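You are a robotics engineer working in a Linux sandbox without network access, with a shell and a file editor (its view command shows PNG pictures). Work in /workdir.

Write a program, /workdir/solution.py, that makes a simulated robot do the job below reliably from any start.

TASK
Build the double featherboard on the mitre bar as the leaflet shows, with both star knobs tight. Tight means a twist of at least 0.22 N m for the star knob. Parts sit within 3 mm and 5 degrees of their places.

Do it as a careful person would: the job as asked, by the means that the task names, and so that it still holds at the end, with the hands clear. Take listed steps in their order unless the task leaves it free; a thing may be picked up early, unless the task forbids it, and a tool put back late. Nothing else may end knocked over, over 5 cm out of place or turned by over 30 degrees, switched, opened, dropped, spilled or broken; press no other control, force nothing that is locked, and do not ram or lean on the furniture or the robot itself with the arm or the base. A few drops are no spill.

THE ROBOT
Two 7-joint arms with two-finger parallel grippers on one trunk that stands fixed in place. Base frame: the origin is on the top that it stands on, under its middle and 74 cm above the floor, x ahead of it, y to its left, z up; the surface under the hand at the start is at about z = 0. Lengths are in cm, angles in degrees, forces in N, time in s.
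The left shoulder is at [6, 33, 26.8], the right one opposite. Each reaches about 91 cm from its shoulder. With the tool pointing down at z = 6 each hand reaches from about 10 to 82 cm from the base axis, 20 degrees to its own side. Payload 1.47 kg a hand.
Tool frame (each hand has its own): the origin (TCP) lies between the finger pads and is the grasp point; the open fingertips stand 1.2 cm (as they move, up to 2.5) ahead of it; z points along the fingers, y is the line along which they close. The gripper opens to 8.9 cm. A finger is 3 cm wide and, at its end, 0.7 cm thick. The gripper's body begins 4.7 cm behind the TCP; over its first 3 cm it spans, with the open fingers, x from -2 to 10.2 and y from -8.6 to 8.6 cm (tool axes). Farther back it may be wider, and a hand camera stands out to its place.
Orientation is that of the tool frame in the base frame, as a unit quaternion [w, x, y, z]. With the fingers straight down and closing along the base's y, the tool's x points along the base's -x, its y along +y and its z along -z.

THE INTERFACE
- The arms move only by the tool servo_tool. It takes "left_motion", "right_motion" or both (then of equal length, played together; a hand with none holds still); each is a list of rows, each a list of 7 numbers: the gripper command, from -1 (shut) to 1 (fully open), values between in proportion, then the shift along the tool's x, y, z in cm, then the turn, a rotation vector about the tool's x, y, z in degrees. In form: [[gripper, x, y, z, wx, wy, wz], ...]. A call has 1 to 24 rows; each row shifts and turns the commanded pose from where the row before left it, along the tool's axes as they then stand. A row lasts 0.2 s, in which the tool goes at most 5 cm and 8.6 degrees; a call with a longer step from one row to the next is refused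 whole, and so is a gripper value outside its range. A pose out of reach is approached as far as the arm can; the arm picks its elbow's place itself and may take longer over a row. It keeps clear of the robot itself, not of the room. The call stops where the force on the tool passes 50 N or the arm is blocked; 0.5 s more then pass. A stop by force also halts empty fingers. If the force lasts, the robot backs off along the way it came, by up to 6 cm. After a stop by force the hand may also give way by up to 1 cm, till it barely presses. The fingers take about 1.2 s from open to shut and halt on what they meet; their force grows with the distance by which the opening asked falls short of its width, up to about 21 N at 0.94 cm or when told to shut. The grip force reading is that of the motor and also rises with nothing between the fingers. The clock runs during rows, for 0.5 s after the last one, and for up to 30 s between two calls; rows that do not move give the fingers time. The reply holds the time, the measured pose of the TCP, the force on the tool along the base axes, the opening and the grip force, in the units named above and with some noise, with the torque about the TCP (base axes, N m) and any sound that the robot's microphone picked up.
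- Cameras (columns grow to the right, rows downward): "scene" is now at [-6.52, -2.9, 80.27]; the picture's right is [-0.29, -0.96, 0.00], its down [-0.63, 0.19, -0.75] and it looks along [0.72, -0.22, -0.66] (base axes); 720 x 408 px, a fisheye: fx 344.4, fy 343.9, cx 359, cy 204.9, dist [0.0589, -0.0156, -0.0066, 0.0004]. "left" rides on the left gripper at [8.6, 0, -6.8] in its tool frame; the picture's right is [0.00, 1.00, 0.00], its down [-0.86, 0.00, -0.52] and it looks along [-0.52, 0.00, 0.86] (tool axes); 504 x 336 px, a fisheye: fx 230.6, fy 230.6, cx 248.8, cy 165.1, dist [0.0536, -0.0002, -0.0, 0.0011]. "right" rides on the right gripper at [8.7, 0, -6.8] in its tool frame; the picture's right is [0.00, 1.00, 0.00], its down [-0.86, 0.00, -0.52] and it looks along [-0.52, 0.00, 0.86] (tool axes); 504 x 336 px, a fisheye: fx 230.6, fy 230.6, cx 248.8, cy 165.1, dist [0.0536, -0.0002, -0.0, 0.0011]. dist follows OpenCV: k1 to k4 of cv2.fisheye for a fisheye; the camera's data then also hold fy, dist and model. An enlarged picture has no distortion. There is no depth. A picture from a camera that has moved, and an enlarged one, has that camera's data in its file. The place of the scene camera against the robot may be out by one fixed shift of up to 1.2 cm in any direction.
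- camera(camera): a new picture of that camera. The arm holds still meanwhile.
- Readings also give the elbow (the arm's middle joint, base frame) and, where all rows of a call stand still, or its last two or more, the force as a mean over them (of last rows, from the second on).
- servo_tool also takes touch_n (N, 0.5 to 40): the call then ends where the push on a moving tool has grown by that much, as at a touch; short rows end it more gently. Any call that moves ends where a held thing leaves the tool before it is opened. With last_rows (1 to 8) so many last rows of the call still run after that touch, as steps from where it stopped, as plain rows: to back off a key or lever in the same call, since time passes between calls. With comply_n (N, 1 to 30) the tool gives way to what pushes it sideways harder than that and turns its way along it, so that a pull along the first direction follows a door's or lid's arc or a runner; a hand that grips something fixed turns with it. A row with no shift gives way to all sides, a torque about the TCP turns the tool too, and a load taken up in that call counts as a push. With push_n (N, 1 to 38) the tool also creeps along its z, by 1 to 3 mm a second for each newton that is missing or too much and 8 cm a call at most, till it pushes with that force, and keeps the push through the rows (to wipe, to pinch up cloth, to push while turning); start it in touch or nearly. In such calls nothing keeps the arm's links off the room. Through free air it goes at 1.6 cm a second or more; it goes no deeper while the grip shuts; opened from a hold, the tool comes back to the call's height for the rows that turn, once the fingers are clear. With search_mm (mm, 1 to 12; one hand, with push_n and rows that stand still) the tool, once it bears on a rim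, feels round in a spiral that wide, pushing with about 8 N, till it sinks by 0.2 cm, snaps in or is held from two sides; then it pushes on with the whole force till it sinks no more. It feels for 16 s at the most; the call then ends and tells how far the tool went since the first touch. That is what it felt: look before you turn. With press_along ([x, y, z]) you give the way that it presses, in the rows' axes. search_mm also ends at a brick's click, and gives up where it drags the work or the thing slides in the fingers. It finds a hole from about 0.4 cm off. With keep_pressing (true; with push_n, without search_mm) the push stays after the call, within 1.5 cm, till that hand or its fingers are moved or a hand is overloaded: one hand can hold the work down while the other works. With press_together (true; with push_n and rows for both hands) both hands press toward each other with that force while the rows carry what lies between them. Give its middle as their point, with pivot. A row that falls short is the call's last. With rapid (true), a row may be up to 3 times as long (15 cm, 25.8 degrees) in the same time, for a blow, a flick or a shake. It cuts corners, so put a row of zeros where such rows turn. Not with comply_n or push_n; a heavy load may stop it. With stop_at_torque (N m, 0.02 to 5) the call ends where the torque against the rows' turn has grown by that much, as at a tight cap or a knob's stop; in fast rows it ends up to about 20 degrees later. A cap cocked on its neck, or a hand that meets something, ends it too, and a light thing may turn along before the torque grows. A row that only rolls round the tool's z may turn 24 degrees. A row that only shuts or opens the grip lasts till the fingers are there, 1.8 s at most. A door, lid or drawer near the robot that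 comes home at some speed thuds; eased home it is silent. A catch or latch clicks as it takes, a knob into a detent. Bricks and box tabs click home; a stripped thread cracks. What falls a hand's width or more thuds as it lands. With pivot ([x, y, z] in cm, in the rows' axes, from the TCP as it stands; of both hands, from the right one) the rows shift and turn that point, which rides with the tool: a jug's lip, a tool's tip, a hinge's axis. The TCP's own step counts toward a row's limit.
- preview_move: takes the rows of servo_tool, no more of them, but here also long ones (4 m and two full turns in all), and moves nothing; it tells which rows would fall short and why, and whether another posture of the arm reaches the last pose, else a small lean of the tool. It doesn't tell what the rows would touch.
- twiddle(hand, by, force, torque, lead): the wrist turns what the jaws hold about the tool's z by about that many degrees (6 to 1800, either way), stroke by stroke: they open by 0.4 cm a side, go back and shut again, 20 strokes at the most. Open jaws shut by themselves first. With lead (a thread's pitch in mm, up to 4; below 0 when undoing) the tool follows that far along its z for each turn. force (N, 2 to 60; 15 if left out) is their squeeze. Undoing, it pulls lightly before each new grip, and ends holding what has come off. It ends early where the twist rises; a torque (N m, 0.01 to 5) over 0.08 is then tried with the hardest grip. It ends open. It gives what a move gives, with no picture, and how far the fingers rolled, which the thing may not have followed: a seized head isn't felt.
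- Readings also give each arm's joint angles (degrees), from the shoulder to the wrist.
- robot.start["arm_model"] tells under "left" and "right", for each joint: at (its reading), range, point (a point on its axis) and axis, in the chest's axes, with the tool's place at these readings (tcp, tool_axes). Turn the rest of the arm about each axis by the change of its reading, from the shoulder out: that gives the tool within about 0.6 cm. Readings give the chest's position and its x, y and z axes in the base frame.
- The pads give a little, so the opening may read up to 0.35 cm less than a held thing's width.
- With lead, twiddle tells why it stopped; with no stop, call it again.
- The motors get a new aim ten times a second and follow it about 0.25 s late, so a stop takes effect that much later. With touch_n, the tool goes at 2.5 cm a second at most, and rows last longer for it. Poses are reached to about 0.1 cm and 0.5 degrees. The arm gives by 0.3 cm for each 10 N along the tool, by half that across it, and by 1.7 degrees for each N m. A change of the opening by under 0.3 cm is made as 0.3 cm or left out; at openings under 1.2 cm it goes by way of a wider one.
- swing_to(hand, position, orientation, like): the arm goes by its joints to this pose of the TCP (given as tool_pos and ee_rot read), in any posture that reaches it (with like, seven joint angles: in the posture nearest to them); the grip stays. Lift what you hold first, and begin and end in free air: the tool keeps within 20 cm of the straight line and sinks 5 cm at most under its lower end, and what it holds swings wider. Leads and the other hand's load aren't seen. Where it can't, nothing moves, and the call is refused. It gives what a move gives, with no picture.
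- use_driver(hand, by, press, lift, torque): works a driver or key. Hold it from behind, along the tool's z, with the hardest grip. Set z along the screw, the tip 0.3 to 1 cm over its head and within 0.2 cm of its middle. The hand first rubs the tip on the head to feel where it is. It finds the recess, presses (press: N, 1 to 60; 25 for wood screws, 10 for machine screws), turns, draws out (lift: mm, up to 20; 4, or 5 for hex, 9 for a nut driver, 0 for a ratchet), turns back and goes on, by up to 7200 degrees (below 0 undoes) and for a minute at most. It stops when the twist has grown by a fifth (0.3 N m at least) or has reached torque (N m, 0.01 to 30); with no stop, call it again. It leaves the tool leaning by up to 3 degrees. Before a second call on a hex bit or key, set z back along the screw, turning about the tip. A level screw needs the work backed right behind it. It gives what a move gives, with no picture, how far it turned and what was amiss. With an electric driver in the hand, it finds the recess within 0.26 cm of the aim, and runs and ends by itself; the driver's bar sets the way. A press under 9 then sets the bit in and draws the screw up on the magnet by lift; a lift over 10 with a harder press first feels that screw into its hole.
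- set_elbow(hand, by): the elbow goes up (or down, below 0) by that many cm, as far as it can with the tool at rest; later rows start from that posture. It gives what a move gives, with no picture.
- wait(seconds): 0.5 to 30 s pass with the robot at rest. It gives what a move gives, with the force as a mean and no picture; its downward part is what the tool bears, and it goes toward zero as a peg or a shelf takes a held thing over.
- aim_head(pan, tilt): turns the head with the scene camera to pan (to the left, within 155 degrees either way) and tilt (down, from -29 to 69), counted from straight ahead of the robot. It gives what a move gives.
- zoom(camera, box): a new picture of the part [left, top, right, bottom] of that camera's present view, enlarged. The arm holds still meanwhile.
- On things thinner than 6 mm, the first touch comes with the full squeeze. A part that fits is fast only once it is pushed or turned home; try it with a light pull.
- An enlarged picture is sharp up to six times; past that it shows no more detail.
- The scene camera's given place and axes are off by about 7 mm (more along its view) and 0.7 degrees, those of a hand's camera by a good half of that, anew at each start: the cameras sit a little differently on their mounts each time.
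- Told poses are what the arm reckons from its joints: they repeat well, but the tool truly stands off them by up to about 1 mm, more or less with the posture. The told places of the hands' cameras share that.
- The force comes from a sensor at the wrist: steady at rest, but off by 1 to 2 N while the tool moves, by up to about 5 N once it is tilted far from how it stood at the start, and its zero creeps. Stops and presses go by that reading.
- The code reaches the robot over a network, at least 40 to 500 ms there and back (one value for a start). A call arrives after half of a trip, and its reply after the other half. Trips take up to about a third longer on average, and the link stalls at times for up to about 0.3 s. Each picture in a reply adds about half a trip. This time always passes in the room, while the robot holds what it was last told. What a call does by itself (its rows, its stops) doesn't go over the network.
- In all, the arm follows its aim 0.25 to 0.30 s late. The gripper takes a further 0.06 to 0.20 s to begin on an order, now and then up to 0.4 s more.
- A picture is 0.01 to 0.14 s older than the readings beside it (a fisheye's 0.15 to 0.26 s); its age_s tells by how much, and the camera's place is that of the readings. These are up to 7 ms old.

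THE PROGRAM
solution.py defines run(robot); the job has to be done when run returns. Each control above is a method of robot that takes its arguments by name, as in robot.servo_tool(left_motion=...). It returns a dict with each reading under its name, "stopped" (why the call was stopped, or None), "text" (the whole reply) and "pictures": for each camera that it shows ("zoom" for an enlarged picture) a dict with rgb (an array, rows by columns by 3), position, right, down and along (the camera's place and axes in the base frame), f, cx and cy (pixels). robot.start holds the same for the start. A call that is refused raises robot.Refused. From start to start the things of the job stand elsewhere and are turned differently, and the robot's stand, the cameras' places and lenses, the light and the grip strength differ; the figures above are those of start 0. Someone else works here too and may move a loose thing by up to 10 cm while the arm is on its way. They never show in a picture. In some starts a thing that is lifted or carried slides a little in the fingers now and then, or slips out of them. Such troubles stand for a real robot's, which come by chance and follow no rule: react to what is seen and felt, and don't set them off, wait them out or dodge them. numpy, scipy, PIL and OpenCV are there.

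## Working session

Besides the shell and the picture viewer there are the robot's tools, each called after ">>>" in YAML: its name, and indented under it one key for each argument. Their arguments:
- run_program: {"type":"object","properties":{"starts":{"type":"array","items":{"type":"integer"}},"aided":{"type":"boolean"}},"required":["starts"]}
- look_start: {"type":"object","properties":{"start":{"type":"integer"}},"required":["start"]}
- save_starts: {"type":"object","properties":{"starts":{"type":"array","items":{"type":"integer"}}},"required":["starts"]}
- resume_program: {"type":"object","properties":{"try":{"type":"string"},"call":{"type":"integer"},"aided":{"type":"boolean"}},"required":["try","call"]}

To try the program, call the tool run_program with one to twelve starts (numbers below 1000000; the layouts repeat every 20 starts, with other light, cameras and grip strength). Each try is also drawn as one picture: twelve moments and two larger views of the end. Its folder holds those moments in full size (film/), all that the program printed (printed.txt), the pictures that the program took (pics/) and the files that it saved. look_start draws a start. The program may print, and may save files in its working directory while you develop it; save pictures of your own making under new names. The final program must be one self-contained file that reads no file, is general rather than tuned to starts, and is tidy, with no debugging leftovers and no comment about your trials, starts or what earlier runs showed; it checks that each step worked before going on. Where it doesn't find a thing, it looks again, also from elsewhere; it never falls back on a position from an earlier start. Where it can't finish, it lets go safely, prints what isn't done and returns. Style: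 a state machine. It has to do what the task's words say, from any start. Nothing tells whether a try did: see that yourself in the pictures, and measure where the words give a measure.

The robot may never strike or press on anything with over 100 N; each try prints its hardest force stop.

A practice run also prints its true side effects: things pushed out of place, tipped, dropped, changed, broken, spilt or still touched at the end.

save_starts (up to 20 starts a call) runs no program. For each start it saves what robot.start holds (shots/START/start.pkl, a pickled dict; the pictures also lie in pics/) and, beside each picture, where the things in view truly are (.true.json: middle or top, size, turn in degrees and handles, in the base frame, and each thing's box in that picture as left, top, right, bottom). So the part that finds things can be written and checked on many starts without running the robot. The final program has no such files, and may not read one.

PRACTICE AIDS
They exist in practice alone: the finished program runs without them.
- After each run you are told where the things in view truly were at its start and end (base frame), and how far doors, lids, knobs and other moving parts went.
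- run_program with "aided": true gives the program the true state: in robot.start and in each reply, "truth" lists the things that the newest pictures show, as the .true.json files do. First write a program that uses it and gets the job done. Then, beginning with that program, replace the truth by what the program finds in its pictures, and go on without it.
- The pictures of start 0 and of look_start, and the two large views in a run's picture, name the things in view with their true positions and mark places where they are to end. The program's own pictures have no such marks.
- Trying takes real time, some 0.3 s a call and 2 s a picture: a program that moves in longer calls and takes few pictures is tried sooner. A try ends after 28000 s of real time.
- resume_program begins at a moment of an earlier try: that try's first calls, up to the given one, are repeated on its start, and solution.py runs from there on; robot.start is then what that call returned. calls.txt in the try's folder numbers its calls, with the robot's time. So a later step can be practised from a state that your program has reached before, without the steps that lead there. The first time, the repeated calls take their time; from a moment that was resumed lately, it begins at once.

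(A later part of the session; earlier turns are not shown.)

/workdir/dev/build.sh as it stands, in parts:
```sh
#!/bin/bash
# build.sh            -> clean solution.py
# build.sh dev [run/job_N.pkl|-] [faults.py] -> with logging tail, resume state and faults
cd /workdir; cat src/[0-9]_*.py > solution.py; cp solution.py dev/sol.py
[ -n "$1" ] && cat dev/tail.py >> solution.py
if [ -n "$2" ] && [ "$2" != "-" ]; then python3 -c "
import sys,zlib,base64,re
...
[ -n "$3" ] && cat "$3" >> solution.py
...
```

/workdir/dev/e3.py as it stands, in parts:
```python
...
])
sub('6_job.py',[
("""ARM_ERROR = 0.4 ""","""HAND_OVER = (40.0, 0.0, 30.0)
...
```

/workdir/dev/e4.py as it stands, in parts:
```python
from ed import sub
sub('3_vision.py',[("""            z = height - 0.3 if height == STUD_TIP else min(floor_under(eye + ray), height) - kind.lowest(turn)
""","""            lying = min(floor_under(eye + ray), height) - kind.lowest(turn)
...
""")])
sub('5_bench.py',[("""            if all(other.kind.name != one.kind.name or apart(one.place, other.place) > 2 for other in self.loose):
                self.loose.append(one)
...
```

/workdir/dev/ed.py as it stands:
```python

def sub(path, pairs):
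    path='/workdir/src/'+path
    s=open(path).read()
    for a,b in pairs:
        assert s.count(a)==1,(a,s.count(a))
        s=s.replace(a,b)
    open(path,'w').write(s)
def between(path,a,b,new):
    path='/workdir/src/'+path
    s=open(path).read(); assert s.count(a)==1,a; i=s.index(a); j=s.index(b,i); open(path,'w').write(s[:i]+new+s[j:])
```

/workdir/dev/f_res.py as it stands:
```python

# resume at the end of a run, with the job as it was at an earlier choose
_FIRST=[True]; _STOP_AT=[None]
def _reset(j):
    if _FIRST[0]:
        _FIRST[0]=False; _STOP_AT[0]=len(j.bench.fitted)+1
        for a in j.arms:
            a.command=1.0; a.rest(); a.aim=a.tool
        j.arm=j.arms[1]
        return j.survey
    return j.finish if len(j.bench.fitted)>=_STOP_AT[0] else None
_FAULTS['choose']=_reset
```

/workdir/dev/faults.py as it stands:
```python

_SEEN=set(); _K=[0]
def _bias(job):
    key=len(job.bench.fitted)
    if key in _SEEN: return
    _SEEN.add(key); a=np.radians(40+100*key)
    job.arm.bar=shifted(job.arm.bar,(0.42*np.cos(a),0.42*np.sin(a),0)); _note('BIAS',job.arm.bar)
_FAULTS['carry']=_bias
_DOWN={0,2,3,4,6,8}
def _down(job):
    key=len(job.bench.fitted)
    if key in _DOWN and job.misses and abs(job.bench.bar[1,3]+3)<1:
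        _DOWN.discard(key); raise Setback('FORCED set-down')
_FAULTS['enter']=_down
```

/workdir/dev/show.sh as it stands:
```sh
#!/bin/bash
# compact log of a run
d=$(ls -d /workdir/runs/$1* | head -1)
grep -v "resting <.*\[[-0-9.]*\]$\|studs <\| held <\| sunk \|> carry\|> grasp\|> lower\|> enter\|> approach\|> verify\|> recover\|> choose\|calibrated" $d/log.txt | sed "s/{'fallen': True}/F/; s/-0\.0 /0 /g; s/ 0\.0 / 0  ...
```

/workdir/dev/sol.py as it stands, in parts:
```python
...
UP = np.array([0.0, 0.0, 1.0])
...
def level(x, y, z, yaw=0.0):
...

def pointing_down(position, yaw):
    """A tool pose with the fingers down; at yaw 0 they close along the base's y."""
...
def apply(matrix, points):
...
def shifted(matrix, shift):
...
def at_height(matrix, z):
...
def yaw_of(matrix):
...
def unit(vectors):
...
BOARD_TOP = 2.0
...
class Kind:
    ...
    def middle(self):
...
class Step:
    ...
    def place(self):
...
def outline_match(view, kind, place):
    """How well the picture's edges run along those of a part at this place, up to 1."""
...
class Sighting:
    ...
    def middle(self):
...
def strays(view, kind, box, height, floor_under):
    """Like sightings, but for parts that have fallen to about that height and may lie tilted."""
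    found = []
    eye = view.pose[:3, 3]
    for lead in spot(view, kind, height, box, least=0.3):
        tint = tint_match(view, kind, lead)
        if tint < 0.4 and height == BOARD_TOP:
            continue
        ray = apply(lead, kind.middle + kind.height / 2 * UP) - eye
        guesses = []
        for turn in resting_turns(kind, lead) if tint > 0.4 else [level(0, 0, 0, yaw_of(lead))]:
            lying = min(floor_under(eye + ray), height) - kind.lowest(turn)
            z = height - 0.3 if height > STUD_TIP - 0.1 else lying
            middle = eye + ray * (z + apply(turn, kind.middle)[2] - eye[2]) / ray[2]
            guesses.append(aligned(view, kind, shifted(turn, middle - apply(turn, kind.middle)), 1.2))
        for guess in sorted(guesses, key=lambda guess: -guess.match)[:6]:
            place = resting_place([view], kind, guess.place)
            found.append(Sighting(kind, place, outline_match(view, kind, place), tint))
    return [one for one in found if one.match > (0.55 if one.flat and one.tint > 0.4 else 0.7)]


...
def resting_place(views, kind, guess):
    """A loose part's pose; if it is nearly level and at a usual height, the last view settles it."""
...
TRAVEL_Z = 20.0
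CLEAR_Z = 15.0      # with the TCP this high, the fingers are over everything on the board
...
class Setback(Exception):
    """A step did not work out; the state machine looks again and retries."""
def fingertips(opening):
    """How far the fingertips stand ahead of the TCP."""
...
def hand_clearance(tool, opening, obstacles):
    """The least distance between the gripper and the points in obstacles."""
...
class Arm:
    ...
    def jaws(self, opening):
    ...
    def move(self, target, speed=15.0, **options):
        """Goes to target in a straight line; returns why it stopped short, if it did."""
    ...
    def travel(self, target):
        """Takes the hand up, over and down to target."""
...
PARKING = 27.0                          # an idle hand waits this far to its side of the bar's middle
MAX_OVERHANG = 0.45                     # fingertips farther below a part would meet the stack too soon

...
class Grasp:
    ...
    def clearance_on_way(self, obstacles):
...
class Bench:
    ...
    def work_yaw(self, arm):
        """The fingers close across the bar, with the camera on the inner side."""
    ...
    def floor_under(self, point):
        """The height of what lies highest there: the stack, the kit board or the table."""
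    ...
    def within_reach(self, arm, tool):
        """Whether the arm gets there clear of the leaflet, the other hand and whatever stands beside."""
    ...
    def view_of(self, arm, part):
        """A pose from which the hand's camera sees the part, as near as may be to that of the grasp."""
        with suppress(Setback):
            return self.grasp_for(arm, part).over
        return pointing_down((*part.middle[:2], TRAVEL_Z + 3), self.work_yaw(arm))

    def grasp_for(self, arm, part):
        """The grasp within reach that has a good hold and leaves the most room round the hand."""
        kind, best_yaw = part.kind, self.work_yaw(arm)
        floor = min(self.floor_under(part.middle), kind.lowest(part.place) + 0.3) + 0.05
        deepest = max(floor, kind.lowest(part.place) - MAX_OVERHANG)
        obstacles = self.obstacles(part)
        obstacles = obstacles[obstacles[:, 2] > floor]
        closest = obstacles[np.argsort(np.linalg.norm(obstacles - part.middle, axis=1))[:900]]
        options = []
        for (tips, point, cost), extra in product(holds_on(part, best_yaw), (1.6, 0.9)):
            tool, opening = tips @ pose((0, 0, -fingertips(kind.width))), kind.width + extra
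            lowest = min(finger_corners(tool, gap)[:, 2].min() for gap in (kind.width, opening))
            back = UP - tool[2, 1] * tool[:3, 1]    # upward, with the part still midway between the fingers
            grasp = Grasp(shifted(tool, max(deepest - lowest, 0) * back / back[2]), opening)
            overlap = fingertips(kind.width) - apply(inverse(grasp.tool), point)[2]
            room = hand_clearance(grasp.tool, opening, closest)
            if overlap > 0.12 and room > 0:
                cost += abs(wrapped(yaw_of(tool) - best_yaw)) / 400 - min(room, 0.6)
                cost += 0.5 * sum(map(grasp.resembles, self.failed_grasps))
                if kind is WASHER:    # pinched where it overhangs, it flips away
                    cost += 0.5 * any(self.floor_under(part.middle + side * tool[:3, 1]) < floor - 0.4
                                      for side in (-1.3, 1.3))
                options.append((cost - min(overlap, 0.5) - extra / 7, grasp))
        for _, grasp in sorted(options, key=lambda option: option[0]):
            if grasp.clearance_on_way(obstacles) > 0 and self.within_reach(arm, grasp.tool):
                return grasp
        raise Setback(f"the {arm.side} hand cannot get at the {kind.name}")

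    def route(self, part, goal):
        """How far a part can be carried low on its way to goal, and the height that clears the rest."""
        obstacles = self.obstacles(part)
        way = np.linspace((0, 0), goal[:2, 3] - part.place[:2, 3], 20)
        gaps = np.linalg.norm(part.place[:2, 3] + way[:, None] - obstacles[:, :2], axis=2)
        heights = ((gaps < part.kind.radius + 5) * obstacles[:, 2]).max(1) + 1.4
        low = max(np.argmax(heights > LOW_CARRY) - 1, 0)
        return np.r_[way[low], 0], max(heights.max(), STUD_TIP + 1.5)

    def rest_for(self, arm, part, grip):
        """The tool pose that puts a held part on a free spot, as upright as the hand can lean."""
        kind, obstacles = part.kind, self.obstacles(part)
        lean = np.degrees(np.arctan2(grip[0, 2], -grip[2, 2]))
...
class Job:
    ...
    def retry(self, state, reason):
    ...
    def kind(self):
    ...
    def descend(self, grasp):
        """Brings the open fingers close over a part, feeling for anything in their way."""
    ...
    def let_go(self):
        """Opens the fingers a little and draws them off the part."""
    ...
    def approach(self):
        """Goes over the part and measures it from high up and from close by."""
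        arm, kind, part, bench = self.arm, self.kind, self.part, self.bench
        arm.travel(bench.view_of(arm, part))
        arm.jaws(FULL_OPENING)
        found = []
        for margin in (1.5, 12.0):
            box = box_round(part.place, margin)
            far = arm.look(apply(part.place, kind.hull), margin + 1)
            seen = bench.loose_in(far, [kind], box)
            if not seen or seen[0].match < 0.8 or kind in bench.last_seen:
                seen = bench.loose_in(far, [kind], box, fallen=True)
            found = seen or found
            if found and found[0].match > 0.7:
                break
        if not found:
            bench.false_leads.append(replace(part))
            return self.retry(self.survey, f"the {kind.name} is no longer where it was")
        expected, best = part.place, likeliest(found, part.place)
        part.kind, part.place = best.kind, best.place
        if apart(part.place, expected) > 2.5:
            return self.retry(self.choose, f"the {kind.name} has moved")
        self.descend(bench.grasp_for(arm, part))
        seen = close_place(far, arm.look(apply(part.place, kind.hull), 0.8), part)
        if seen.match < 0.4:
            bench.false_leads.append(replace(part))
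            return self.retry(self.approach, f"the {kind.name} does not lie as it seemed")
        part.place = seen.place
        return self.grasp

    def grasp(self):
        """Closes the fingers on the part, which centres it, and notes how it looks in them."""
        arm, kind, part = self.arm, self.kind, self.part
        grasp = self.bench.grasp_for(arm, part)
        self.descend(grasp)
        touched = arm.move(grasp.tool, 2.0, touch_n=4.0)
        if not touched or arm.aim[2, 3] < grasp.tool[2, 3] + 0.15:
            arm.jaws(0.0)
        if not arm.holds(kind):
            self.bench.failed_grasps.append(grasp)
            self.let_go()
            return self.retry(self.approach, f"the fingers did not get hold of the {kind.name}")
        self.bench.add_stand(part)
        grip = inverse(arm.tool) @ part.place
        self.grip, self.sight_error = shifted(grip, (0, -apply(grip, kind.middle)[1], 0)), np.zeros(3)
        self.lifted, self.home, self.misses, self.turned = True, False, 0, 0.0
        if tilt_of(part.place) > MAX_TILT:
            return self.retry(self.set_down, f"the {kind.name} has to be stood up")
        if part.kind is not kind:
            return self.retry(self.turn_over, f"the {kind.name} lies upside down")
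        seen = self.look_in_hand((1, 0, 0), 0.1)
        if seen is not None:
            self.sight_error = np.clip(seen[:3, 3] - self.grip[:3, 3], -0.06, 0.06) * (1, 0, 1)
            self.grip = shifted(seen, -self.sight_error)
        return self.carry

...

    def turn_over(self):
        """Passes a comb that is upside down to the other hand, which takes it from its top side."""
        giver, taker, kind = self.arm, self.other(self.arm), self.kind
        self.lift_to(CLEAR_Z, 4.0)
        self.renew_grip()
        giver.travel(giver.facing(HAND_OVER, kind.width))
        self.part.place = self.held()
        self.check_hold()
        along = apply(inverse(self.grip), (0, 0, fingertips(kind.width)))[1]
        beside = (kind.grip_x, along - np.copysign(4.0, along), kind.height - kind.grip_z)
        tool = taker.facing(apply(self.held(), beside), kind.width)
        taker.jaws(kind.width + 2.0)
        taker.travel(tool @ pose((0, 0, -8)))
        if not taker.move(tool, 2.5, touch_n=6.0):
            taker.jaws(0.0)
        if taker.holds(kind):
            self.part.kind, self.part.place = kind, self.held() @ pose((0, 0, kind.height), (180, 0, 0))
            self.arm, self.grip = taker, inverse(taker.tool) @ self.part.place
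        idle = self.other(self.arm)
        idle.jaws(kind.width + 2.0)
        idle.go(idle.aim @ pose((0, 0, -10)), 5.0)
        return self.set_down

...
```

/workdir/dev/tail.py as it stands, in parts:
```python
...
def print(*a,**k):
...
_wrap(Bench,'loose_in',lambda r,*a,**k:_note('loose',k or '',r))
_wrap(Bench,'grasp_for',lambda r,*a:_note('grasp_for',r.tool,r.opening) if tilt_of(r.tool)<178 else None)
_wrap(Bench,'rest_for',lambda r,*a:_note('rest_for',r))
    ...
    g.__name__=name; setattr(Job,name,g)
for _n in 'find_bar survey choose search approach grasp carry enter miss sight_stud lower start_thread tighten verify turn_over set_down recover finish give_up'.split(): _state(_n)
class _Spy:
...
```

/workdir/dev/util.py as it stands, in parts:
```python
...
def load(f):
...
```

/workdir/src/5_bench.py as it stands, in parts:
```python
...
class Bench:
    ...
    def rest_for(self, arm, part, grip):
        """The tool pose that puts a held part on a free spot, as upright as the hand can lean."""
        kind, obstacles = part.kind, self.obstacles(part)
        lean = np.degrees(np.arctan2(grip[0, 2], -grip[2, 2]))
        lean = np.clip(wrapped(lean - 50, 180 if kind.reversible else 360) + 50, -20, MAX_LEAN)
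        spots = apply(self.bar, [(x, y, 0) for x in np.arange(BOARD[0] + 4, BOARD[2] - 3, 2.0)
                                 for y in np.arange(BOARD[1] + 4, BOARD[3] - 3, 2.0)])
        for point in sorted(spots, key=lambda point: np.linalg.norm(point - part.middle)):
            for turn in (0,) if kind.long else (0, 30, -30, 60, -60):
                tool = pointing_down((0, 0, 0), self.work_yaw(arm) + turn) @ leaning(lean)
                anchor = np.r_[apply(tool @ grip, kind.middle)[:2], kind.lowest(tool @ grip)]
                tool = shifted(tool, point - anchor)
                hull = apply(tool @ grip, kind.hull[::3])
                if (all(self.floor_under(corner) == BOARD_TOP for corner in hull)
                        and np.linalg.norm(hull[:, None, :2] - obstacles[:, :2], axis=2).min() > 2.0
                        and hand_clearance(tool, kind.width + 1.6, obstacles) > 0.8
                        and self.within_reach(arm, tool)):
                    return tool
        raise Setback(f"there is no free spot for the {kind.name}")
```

View /workdir/runs/045_start7400/film.png

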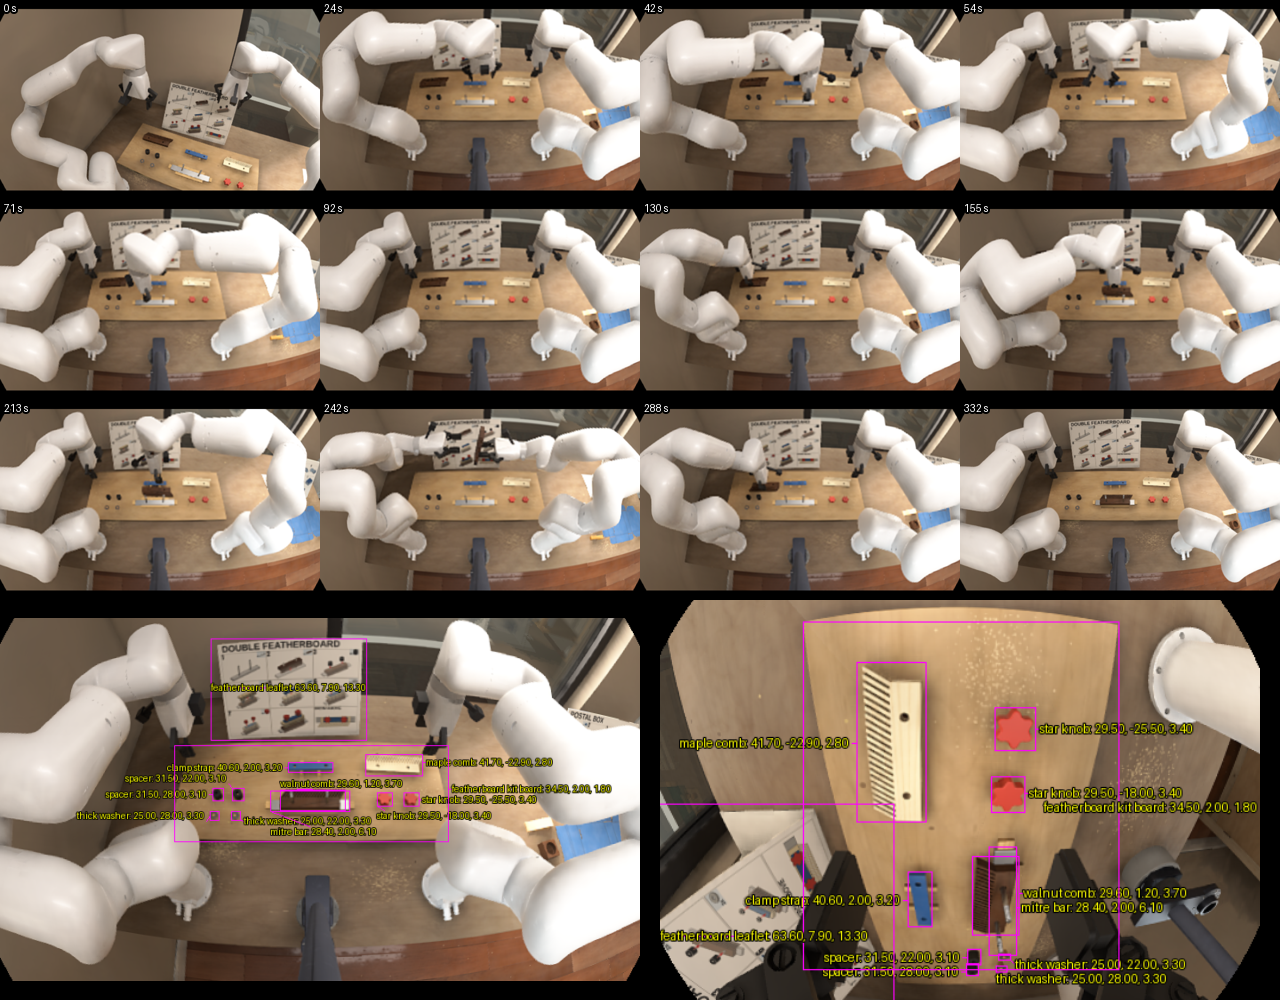

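```bash
cd /workdir/dev && cat > e5.py <<'EOF'
from ed import sub
sub('3_vision.py',[("""            place = resting_place([view], kind, guess.place)
            found.append(Sighting(kind, place, outline_match(view, kind, place), tint))
""","""            place = resting_place([view], kind, guess.place)
            if not kind.long or place[:3, 2] @ unit(ray) < -0.3:    # edge on, any straight line matches
                found.append(Sighting(kind, place, outline_match(view, kind, place), tint))
""")])
sub('5_bench.py',[("""MAX_OVERHANG = 0.45 ""","""PUSH_LENGTH = 14                        # takes a wedged part past the stack
MAX_OVERHANG = 0.45 """),
("""        with suppress(Setback):
            return self.grasp_for(arm, part).over
        return pointing_down((*part.middle[:2], TRAVEL_Z + 3), self.work_yaw(arm))
""","""        grasp = self.grasp_for(arm, part)
        return grasp.over if grasp else pointing_down((*part.middle[:2], TRAVEL_Z + 3), self.work_yaw(arm))
"""),
('''"""The grasp within reach that has a good hold and leaves the most room round the hand."""''','''"""The grasp within reach that has a good hold and leaves the most room round the hand, if any."""'''),
("""                return grasp
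        raise Setback(f"the {arm.side} hand cannot get at the {kind.name}")
""","""                return grasp
        return None

    def push_for(self, arm, part):
        \"\"\"Where shut fingers come down at the end of a part on the board, and the way to push it.\"\"\"
        obstacles, hull = self.obstacles(part), apply(part.place, part.kind.hull) - part.middle
        yaws = yaw_of(part.place if part.kind.long else self.bar) + np.array([0, 180])
        ways = sorted((level(0, 0, 0, yaw)[:3, 1] for yaw in yaws), key=lambda way: -(hull @ way).min())
        for way, yaw in product(ways, yaws) if part.middle[2] < BOARD_TOP + 2 else ():
            tool = pointing_down(part.middle + ((hull @ way).min() - 1.8) * way + fingertips(0) * UP, yaw)
            room = [hand_clearance(shifted(tool, far * way), 0.0, obstacles) for far in range(PUSH_LENGTH)]
            if min(Grasp(tool, 0.0).clearance_on_way(obstacles), *room) > 0 and self.within_reach(arm, tool):
                return tool, way
        raise Setback(f"the {arm.side} hand cannot get at the {part.kind.name}")
""")])
sub('6_job.py',[("""        self.descend(bench.grasp_for(arm, part))
        seen""","""        grasp = bench.grasp_for(arm, part)
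        if not grasp:
            return self.push_out
        self.descend(grasp)
        seen"""),
("""        grasp = self.bench.grasp_for(arm, part)
        self.descend(grasp)
""","""        grasp = self.bench.grasp_for(arm, part)
        if not grasp:
            return self.push_out
        self.descend(grasp)
"""),
("""    def turn_over(self):
""","""    def push_out(self):
        \"\"\"Pushes a part that lies wedged in to where the fingers have room beside it.\"\"\"
        arm = self.arm
        tool, way = self.bench.push_for(arm, self.part)
        arm.travel(at_height(tool, CLEAR_Z))
        arm.jaws(0.0)
        if not arm.move(tool, 2.5, touch_n=4.0):
            arm.move(shifted(tool, PUSH_LENGTH * way), 2.5, touch_n=10.0)
        self.let_go()
        return self.retry(self.survey, f"the {self.kind.name} was wedged in")

    def turn_over(self):
""")])
EOF
python3 e5.py; sed -i "s/verify turn_over/verify push_out turn_over/; s/if tilt_of(r.tool)<178 else None)/if r and tilt_of(r.tool)<178 else None)/" tail.py; cd ..; dev/build.sh dev runs/043_start7408/job_147.pkl dev/f_res.py; awk 'length>110' dev/sol.py; grep -n "grasp_for" src/*.py; dev/show.sh 043_start7408 | tail -20
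```

```text
src/5_bench.py:146:        grasp = self.grasp_for(arm, part)
src/5_bench.py:149:    def grasp_for(self, arm, part):
src/6_job.py:314:        grasp = bench.grasp_for(arm, part)
src/6_job.py:328:        grasp = self.bench.grasp_for(arm, part)
#114 spacer fitted
  #119 loose  [spacer<31.51 17.97 2.00|0 0 0.0> m0.92 t0.82]
  #124 resting <31.50 17.99 2.00|0 0 -0.0> [0.89 0.91]
  #146 verify <0.03 -0.00 0.01|0 0 -0.0> 0.63 absent: [0.05]
#146 spacer fitted
  #157 loose  [maple <40.53 -32.03 1.92|0 0 -3.1> m0.98 t1.28]
  #162 resting <40.51 -32.15 2.00|0 0 -3.2> [0.65 0.06]
  #162 resting <40.36 -32.56 0.00|0 0 -4.7> [0.45 0.04]
#162 the maple comb does not lie as it seemed
  #166 loose  []
  #166 loose F []
  #167 loose  [maple <42.40 -24.34 1.90|0 0 -2.5> m0.98 t1.32]
#167 the maple comb has moved
  #170 loose  [maple <42.39 -24.35 1.92|0 0 -2.4> m0.99 t1.37]
  #175 resting <42.41 -24.25 2.00|0 0 -2.5> [0.91 0.97]
  #175 resting <42.15 -24.92 0.00|0 0 -2.3> [0.49 0.30]
  #186 DROP 0.21 [('maple ', [36.1, -9.0, 3.2], -90.0, 170)]
#186 > finish 
#191 the featherboard is built
#191 max left elbow y 32.59
```

```bash
cd /workdir/dev && cat > e6.py <<'EOF'
from ed import sub
sub('5_bench.py',[("""            if min(Grasp(tool, 0.0).clearance_on_way(obstacles), *room) > 0 and self.within_reach(arm, tool):
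""","""            if (min(Grasp(tool, 0.0).clearance_on_way(obstacles), *room) > 0 and self.within_reach(arm, tool)
                    and self.floor_under(part.middle + (PUSH_LENGTH + 4) * way) == BOARD_TOP):
""")])
sub('6_job.py',[("""        arm = self.arm
        tool, way = self.bench.push_for(arm, self.part)
        arm.travel(at_height(tool, CLEAR_Z))
        arm.jaws(0.0)
        if not arm.move(tool, 2.5, touch_n=4.0):
            arm.move(shifted(tool, PUSH_LENGTH * way), 2.5, touch_n=10.0)
        self.let_go()
        return self.retry(self.survey, f"the {self.kind.name} was wedged in")
""","""        arm = self.arm
        if self.retries > 1:    # else a fresh look comes first
            tool, way = self.bench.push_for(arm, self.part)
            arm.travel(at_height(tool, CLEAR_Z))
            arm.jaws(0.0)
            if not arm.move(tool, 2.5, touch_n=4.0):
                arm.move(shifted(tool, PUSH_LENGTH * way), 2.5, touch_n=10.0)
            self.let_go()
        return self.retry(self.survey, f"the fingers had no room at the {self.kind.name}")
""")])
EOF
python3 e6.py; cd ..; dev/build.sh dev runs/043_start7408/job_147.pkl dev/f_res.py; awk 'length>110' dev/sol.py
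```

```text
(no output)
```

>>> resume_program:
  try: "runs/043_start7408"
  call: 191
  aided: true

```text
start 7408: the program ran to its end; ended at 748 s after 118 calls; force stops 0; side effects: none; picture: runs/046_start7408/film.png
truly, at the start (base frame, cm): walnut comb middle [41.7, 16.3, 2.8], turned -86.0 degrees; maple comb middle [41.7, -32.8, 2.8], turned -93.0 degrees; clamp strap middle [40.5, -8.0, 3.2], turned -90.0 degrees; spacer middle [31.5, 12.0, 3.1], turned -90.0 degrees; thick washer middle [25.0, 12.0, 3.3], turned -90.0 degrees; spacer middle [31.5, 18.0, 3.1], turned -90.0 degrees; thick washer middle [25.0, 18.0, 3.3], turned -90.0 degrees; star knob middle [29.5, -28.0, 3.4], turned -90.0 degrees; star knob middle [29.5, -35.5, 3.4], turned -90.0 degrees; mitre bar middle [28.5, -8.0, 6.1], turned -90.0 degrees; featherboard kit board middle [34.5, -8.0, 1.8], turned -90.0 degrees; featherboard leaflet middle [63.1, -6.7, 13.3], turned -86.0 degrees
truly, at the end (base frame, cm): walnut comb middle [29.6, -8.7, 3.7], turned -90.0 degrees; maple comb middle [29.7, -8.8, 7.5], turned -90.0 degrees; clamp strap middle [40.5, -8.0, 3.2], turned -90.0 degrees; spacer middle [28.4, -12.4, 5.6], turned -93.0 degrees; thick washer middle [25.0, 12.0, 3.3], turned -90.0 degrees; spacer middle [28.4, -3.4, 5.6], turned -98.0 degrees; thick washer middle [25.0, 18.0, 3.3], turned -90.0 degrees; star knob middle [29.5, -28.0, 3.4], turned -90.0 degrees; star knob middle [29.5, -35.5, 3.4], turned -90.0 degrees; mitre bar middle [28.5, -7.9, 6.1], turned -90.0 degrees; featherboard kit board middle [34.5, -8.0, 1.8], turned -90.0 degrees; featherboard leaflet middle [63.1, -6.7, 13.3], turned -86.0 degrees
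the fingers had no room at the maple comb
the fingers had no room at the maple comb
the fingers had no room at the maple comb
the maple comb lies upside down
the featherboard is built
max left elbow y 27.8
```

```bash
cd /workdir && dev/show.sh 046_start7408 170 | grep -v "loose  \["; grep -v "truth\|zoom" runs/046_start7408/trace.txt | awk '$1>172 && $1<222' | cut -c1-170
```

```text
#149 > survey 
  #153 loose F [maple ~<37.38 -8.29 2.76|-16.3 -0.6 179.2> m0.94 t1.37]
  #153 loose F [maple ~<37.27 -8.40 2.93|-15.2 3.2 178.1> m0.90 t1.83]
  #161 loose F [maple ~<37.48 -8.22 2.84|-14.2 -1.9 178.9> m0.98 t1.55]
#161 > push_out 
#161 the fingers had no room at the maple comb
#161 > survey 
  #166 loose F [maple ~<37.37 -8.29 2.78|-16.2 -0.6 179.2> m0.94 t1.38]
  #166 loose F [maple ~<37.29 -8.38 2.95|-17.9 1.5 178.5> m0.89 t1.81]
  #169 loose F [maple ~<37.58 -8.23 2.83|-19.2 -0.9 178.9> m0.96 t1.52]
#169 > push_out 
#169 the fingers had no room at the maple comb
#169 > survey 
  #174 loose F [maple ~<37.37 -8.29 2.77|-16.3 -0.7 179.3> m0.94 t1.35]
  #174 loose F [maple ~<37.29 -8.38 2.95|-18.0 1.6 178.5> m0.89 t1.81]
  #177 loose F [maple ~<37.48 -8.22 2.84|-14.8 -1.6 179.0> m0.98 t1.54]
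#177 > push_out 
#186 the fingers had no room at the maple comb
#186 > survey 
  #192 loose F [maple ~<36.67 -21.71 2.00|0 0 179.8> m0.93 t1.79]
  #192 loose F []
  #195 loose F [maple ~<36.70 -21.62 2.00|0 0 179.8> m0.99 t1.52]
  #200 resting <36.71 -21.57 2.00|0 0 179.8> [0.96 0.98]
  #200 resting <36.91 -22.10 0.00|0 0 179.4> [0.54 0.34]
#203 the maple comb lies upside down
#203 > turn_over 
#214 > set_down 
  #215 rest_for <46.61 1.81 4.32|-0.2 -0.2 -90.0>
  #237 resting <47.82 5.00 2.00|0 0 180.0> [0.94 0.96]
  #237 resting <48.28 5.54 0.00|0 0 179.9> [0.35 0.43]
  #262 verify <0.06 -0.14 -0.01|0 0 -0.1> 0.86 absent: [0.11]
#262 maple comb fitted
#263 > finish 
#265 the featherboard is built
#265 max left elbow y 27.8
175 swing_to right 527.4 [36.03, -8.25, 22.97] F [0.1, 0.2, -1.0] T [0.0, 0.03, -0.01] w 8.88 e -28.51 j4 132.1 j7 -63.9 g 0.0  
176 servo_tool right 528.7 [36.04, -8.29, 22.96] F [0.2, 0.2, -0.9] T [0.0, 0.03, -0.01] w 8.88 e -28.51 j4 132.1 j7 -63.9 g 0.0  
178 swing_to right 536.7 [36.22, 1.59, 19.95] F [0.2, 0.7, -0.9] T [-0.07, 0.03, -0.02] w 8.88 e -29.09 j4 122.0 j7 49.2 g 0.0  
179 servo_tool right 538.1 [36.27, 1.64, 15.07] F [0.1, 0.6, -0.9] T [-0.04, 0.01, -0.01] w 8.88 e -28.01 j4 126.1 j7 50.2 g 0.1  
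180 servo_tool right 540.4 [36.25, 1.59, 15.01] F [0.2, 0.4, -1.0] T [-0.04, 0.03, -0.02] w 0.0 e -28.01 j4 126.2 j7 50.2 g 22.2  
181 servo_tool right 545.2 [36.22, 1.59, 5.88] F [0.2, 0.4, -0.8] T [-0.03, 0.04, 0.0] w 0.0 e -25.19 j4 130.5 j7 54.0 g 22.3  
182 servo_tool right 550.9 [36.18, -9.93, 5.89] F [0.3, 0.6, -0.8] T [-0.03, 0.05, -0.02] w 0.0 e -29.49 j4 147.3 j7 38.2 g 22.4  
183 servo_tool right 552.9 [36.24, -12.32, 5.96] F [1.0, 1.3, 0.7] T [-0.02, 0.06, -0.02] w 0.0 e -30.2 j4 150.1 j7 34.4 g 22.2  
184 servo_tool right 554.4 [36.09, -12.29, 5.99] F [-0.7, 0.9, 0.9] T [-0.06, 0.07, -0.02] w 1.2 e -30.19 j4 150.2 j7 34.5 g 0.1  
185 servo_tool right 555.5 [36.11, -12.3, 5.99] F [-0.5, 0.7, 0.6] T [-0.06, 0.08, -0.02] w 1.2 e -30.19 j4 150.1 j7 34.5 g 0.0  
186 servo_tool right 558.3 [36.12, -12.36, 16.12] F [0.3, 0.3, -0.9] T [-0.01, 0.04, 0.0] w 1.2 e -33.19 j4 144.3 j7 31.7 g 0.1  
187 servo_tool right 559.6 [36.17, -12.35, 19.96] F [0.2, 0.2, -0.8] T [-0.02, 0.03, -0.01] w 1.2 e -33.81 j4 140.3 j7 31.4 g 0.1  
188 swing_to right 561.7 [35.53, -35.05, 24.03] F [0.1, 0.3, -1.0] T [-0.03, 0.03, -0.01] w 1.2 e -26.21 j4 146.4 j7 75.7 g 0.0  
189 aim_head right 563.1 [35.55, -35.0, 24.02] F [0.5, 0.5, -1.0] T [-0.05, 0.08, -0.01] w 1.2 e -26.09 j4 146.4 j7 76.2 g 0.1  
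190 camera {'camera': 'scene'}
193 swing_to right 595.9 [35.49, -22.61, 20.04] F [0.2, 0.4, -0.9] T [-0.03, 0.03, -0.01] w 1.2 e -25.79 j4 148.3 j7 -89.0 g 0.1  
194 servo_tool right 598.0 [35.49, -22.61, 20.03] F [0.5, -0.1, -0.7] T [0.03, 0.07, 0.0] w 8.88 e -25.79 j4 148.4 j7 -89.2 g 0.1  
196 servo_tool right 604.5 [35.49, -22.61, 20.03] F [0.5, 0.0, -0.8] T [0.01, 0.07, -0.01] w 7.15 e -25.79 j4 148.4 j7 -89.2 g 0.0  
197 servo_tool right 605.9 [35.48, -22.48, 14.96] F [0.2, 0.1, -0.9] T [0.0, 0.03, -0.01] w 7.15 e -26.0 j4 153.6 j7 -89.1 g 0.0  
198 servo_tool right 609.8 [35.44, -22.44, 7.77] F [0.4, 0.3, -0.8] T [-0.02, 0.06, -0.01] w 7.15 e -27.39 j4 159.0 j7 -86.0 g 0.0  
199 servo_tool right 611.1 [35.46, -22.44, 7.8] F [0.5, 0.0, -0.8] T [0.02, 0.07, -0.01] w 7.15 e -27.39 j4 159.0 j7 -86.1 g 0.0  
201 servo_tool right 613.1 [35.46, -22.44, 7.8] F [0.4, 0.1, -0.9] T [0.0, 0.06, -0.01] w 7.15 e -27.39 j4 159.0 j7 -86.1 g 0.0  
202 servo_tool right 615.9 [35.52, -22.46, 4.3] F [0.4, 0.4, -0.8] T [-0.03, 0.05, -0.01] w 7.15 e -28.91 j4 160.4 j7 -81.0 g 0.2  
203 servo_tool right 618.1 [35.52, -22.45, 4.33] F [0.4, 0.3, -0.8] T [0.02, 0.07, 0.0] w 5.59 e -28.92 j4 160.5 j7 -81.8 g 27.2  
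204 servo_tool right 622.5 [35.48, -22.47, 17.22] F [0.4, 0.4, -2.0] T [-0.04, 0.06, -0.01] w 5.59 e -25.9 j4 151.6 j7 -89.6 g 27.3  
205 servo_tool right 623.9 [35.48, -22.48, 17.19] F [0.4, 0.3, -1.9] T [-0.02, 0.06, -0.01] w 5.59 e -25.9 j4 151.6 j7 -89.6 g 26.5  
207 servo_tool right 626.0 [35.5, -22.48, 19.99] F [0.5, 0.2, -1.9] T [-0.02, 0.08, -0.01] w 5.59 e -25.89 j4 148.4 j7 -89.4 g 26.9  
208 swing_to right 628.7 [39.99, -2.09, 29.99] F [0.1, 0.3, -2.0] T [0.05, 0.05, 0.07] w 5.59 e -29.19 j4 146.8 j7 -138.5 g 27.1  
209 servo_tool left 630.3 [35.59, 18.97, 24.0] F [0.5, -0.1, -0.1] T [0.03, 0.07, 0.01] w 7.6 e 26.2 j4 140.9 j7 95.8 g 0.1  
210 swing_to left 636.0 [39.97, 8.99, 33.94] F [0.3, -0.2, -0.5] T [-0.07, -0.01, -0.03] w 7.6 e 27.21 j4 146.8 j7 -132.3 g 0.0  
211 servo_tool left 640.3 [39.99, 0.96, 33.95] F [0.3, -0.3, -0.1] T [0.0, 0.0, -0.02] w 7.6 e 26.4 j4 145.3 j7 -130.7 g 0.0  
212 servo_tool left 642.6 [40.06, 1.02, 34.02] F [1.2, -1.2, -0.4] T [-0.13, 0.0, 0.25] w 5.59 e 26.28 j4 145.3 j7 -130.7 g 27.3  
213 servo_tool right 644.2 [39.98, -2.1, 29.99] F [0.1, 0.4, -1.2] T [0.06, 0.05, 0.06] w 7.6 e -29.19 j4 146.7 j7 -138.5 g 0.0  
214 servo_tool right 647.1 [39.9, -12.14, 29.95] F [0.3, 0.5, -1.1] T [0.04, 0.05, 0.09] w 7.63 e -30.59 j4 147.4 j7 -139.6 g 0.0  
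215 swing_to right 652.5 [35.56, -35.03, 24.04] F [0.5, 0.4, -0.9] T [-0.04, 0.09, -0.01] w 7.63 e -26.09 j4 146.1 j7 75.8 g 0.0  
216 servo_tool left 654.5 [40.01, 1.04, 36.0] F [0.4, 0.1, -1.5] T [-0.09, 0.0, -0.05] w 5.59 e 25.7 j4 144.5 j7 -127.1 g 27.6  
217 swing_to left 657.8 [46.68, 1.81, 20.04] F [0.1, 0.1, -1.1] T [-0.04, 0.03, 0.01] w 5.59 e 26.09 j4 109.8 j7 -54.0 g 26.9  
218 servo_tool left 659.8 [46.63, 1.87, 6.77] F [0.2, 0.0, -1.0] T [-0.02, 0.03, 0.02] w 5.59 e 21.88 j4 118.2 j7 -57.3 g 27.2  
219 servo_tool left 663.8 [46.62, 1.82, 4.2] F [0.4, 0.1, 0.1] T [-0.06, 0.1, 0.01] w 5.59 e 21.0 j4 118.6 j7 -58.0 g 27.3 stopped in row 16 (left hand): the force on the
220 servo_tool left 665.4 [46.62, 1.82, 4.2] F [0.4, 0.0, -0.3] T [0.0, 0.06, 0.02] w 6.79 e 21.0 j4 118.6 j7 -58.0 g 0.0  
221 servo_tool left 666.5 [46.62, 1.82, 4.2] F [0.4, 0.1, -0.2] T [-0.02, 0.07, 0.02] w 6.79 e 21.0 j4 118.6 j7 -58.0 g 0.1  
```

View /workdir/runs/046_start7408/film.png

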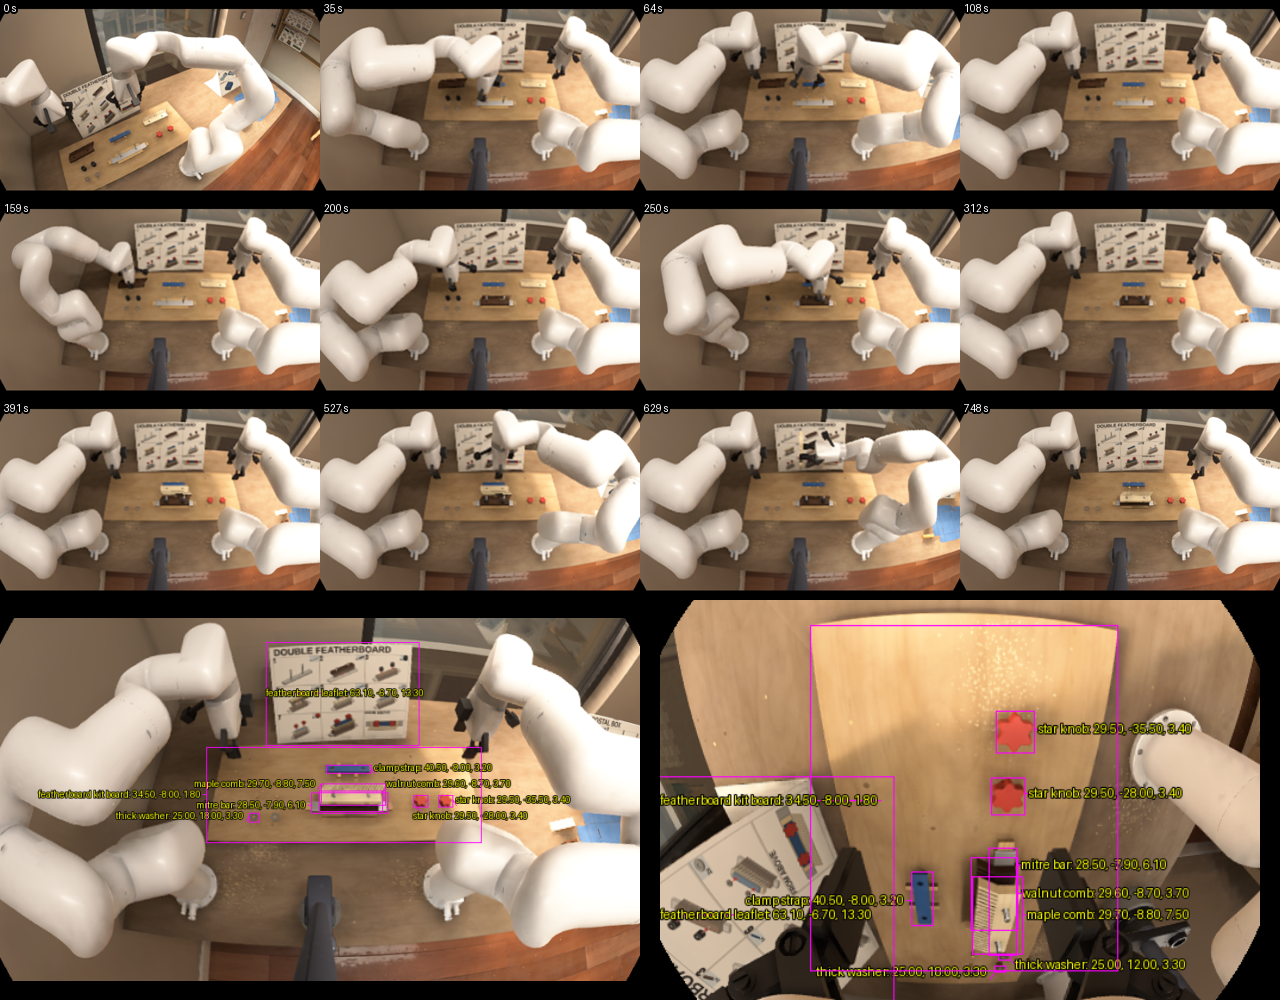

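```bash
cd /workdir && python3 - <<'EOF'
import json,glob
for f in sorted(glob.glob('shots/*/pics/*scene*.true.json'))[:20]:
    d=json.load(open(f))
    d=d if isinstance(d,list) else d.get('things',d)
    for t in d:
        if 'leaflet' in t['name']: print(f.split('/')[1],{k:v for k,v in t.items() if k not in('name','box')})
EOF
dev/build.sh dev runs/043_start7401/job_147.pkl dev/f_res.py; grep -n "DROP" runs/043_start7401/log.txt; sed -n '178,200p' runs/043_start7401/calls.txt
```

```text
0 {'centre': [63.6, 7.9, 13.3], 'size': [42.0, 19.3, 26.5], 'yaw': -88.0, 'tilt': 0, 'foot_top_z': [0.0, 26.5]}
1 {'centre': [64.1, 7.0, 13.3], 'size': [42.0, 19.3, 26.5], 'yaw': -91.0, 'tilt': 0, 'foot_top_z': [0.0, 26.5]}
10 {'centre': [64.2, -2.8, 13.3], 'size': [42.0, 19.3, 26.5], 'yaw': -90.0, 'tilt': 0, 'foot_top_z': [0.0, 26.5]}
11 {'centre': [63.3, -0.6, 13.3], 'size': [42.0, 19.3, 26.5], 'yaw': -91.0, 'tilt': 0, 'foot_top_z': [0.0, 26.5]}
12 {'centre': [63.6, -6.7, 13.3], 'size': [42.0, 19.3, 26.5], 'yaw': -89.0, 'tilt': 0, 'foot_top_z': [0.0, 26.5]}
13 {'centre': [62.8, -4.6, 13.3], 'size': [42.0, 19.3, 26.5], 'yaw': -91.0, 'tilt': 0, 'foot_top_z': [0.0, 26.5]}
14 {'centre': [63.4, -14.9, 13.3], 'size': [42.0, 19.3, 26.5], 'yaw': -92.0, 'tilt': 0, 'foot_top_z': [0.0, 26.5]}
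15 {'centre': [63.7, -4.5, 13.3], 'size': [42.0, 19.3, 26.5], 'yaw': -91.0, 'tilt': 0, 'foot_top_z': [0.0, 26.5]}
16 {'centre': [63.1, -10.7, 13.3], 'size': [42.0, 19.3, 26.5], 'yaw': -92.0, 'tilt': 0, 'foot_top_z': [0.0, 26.5]}
17 {'centre': [64.1, -9.7, 13.3], 'size': [42.0, 19.3, 26.5], 'yaw': -90.0, 'tilt': 0, 'foot_top_z': [0.0, 26.5]}
18 {'centre': [63.2, -4.9, 13.3], 'size': [42.0, 19.3, 26.5], 'yaw': -92.0, 'tilt': 0, 'foot_top_z': [0.0, 26.5]}
19 {'centre': [62.9, -8.2, 13.3], 'size': [42.0, 19.3, 26.5], 'yaw': -93.0, 'tilt': 0, 'foot_top_z': [0.0, 26.5]}
2 {'centre': [62.9, -11.4, 13.3], 'size': [42.0, 19.3, 26.5], 'yaw': -91.0, 'tilt': 0, 'foot_top_z': [0.0, 26.5]}
3 {'centre': [62.8, 8.5, 13.3], 'size': [42.0, 19.3, 26.5], 'yaw': -90.0, 'tilt': 0, 'foot_top_z': [0.0, 26.5]}
4 {'centre': [62.9, -2.6, 13.3], 'size': [42.0, 19.3, 26.5], 'yaw': -91.0, 'tilt': 0, 'foot_top_z': [0.0, 26.5]}
5 {'centre': [63.5, 0.5, 13.3], 'size': [42.0, 19.3, 26.5], 'yaw': -92.0, 'tilt': 0, 'foot_top_z': [0.0, 26.5]}
6 {'centre': [63.3, 4.0, 13.3], 'size': [42.0, 19.3, 26.5], 'yaw': -93.0, 'tilt': 0, 'foot_top_z': [0.0, 26.5]}
7 {'centre': [64.0, -2.1, 13.3], 'size': [42.0, 19.3, 26.5], 'yaw': -91.0, 'tilt': 0, 'foot_top_z': [0.0, 26.5]}
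8 {'centre': [63.1, -6.7, 13.3], 'size': [42.0, 19.3, 26.5], 'yaw': -86.0, 'tilt': 0, 'foot_top_z': [0.0, 26.5]}
9 {'centre': [63.6, -2.5, 13.3], 'size': [42.0, 19.3, 26.5], 'yaw': -89.0, 'tilt': 0, 'foot_top_z': [0.0, 26.5]}
70:  #175 DROP 0.26 [('maple ', [29.9, -3.7, 9.7], -90.0, 32)]
178 349.4 s servo_tool
179 351.4 s servo_tool
180 352.5 s servo_tool
181 353.8 s servo_tool
182 354.1 s zoom
183 354.8 s zoom
184 355.4 s zoom
185 357.0 s servo_tool
186 359.3 s swing_to
187 360.6 s servo_tool
188 361.9 s servo_tool
189 362.2 s zoom
190 363.8 s servo_tool
191 365.9 s swing_to
192 367.2 s servo_tool
193 368.5 s servo_tool
194 368.8 s zoom
195 370.5 s servo_tool
196 373.6 s swing_to
197 374.9 s servo_tool
198 375.2 s zoom
199 378.8 s zoom
200 387.3 s swing_to
```

```bash
cd /workdir && sed -i 's/np.arange(BOARD\[0\] + 4, BOARD\[2\] - 3, 2.0)/np.arange(BOARD[0] + 4, BOARD[2] - 5, 2.0)/' src/5_bench.py && dev/build.sh dev runs/043_start7401/job_183.pkl && grep -n "BOARD\[2\] - 5" src/5_bench.py
```

```text
204:        spots = apply(self.bar, [(x, y, 0) for x in np.arange(BOARD[0] + 4, BOARD[2] - 5, 2.0)
```

>>> resume_program:
  try: "runs/043_start7401"
  call: 183
  aided: true

```text
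start 7401: the program ran to its end; ended at 1012 s after 230 calls; force stops 0; side effects: none; picture: runs/047_start7401/film.png
truly, at the start (base frame, cm): walnut comb middle [41.8, 21.3, 2.8], turned -86.0 degrees; maple comb middle [41.7, -27.9, 2.8], turned -93.0 degrees; clamp strap middle [40.5, -3.0, 3.2], turned -90.0 degrees; spacer middle [31.5, 17.0, 3.1], turned -90.0 degrees; thick washer middle [25.0, 17.0, 3.3], turned -90.0 degrees; spacer middle [31.5, 23.0, 3.1], turned -90.0 degrees; thick washer middle [25.0, 23.0, 3.3], turned -90.0 degrees; star knob middle [29.5, -23.0, 3.4], turned -90.0 degrees; star knob middle [29.5, -30.5, 3.4], turned -90.0 degrees; mitre bar middle [28.5, -3.0, 6.1], turned -90.0 degrees; featherboard kit board middle [34.5, -3.0, 1.8], turned -90.0 degrees; featherboard leaflet middle [64.1, 7.0, 13.3], turned -91.0 degrees
truly, at the end (base frame, cm): walnut comb middle [29.7, -3.9, 3.7], turned -90.0 degrees; maple comb middle [29.6, -3.8, 7.5], turned -89.0 degrees; clamp strap middle [28.4, -3.1, 8.7], turned -89.0 degrees; spacer middle [28.5, -7.6, 5.6], turned -90.0 degrees; thick washer middle [28.5, -7.6, 9.2], turned -89.0 degrees; spacer middle [28.4, 1.4, 5.6], turned -90.0 degrees; thick washer middle [28.4, 1.4, 9.2], turned -89.0 degrees; star knob middle [28.4, 1.4, 10.8], turned 105.0 degrees; star knob middle [28.6, -7.6, 10.8], turned 103.0 degrees; mitre bar middle [28.5, -3.1, 6.1], turned -89.0 degrees; featherboard kit board middle [34.5, -3.0, 1.8], turned -90.0 degrees; featherboard leaflet middle [64.1, 7.0, 13.3], turned -91.0 degrees
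the featherboard is built
max left elbow y 32.7
```

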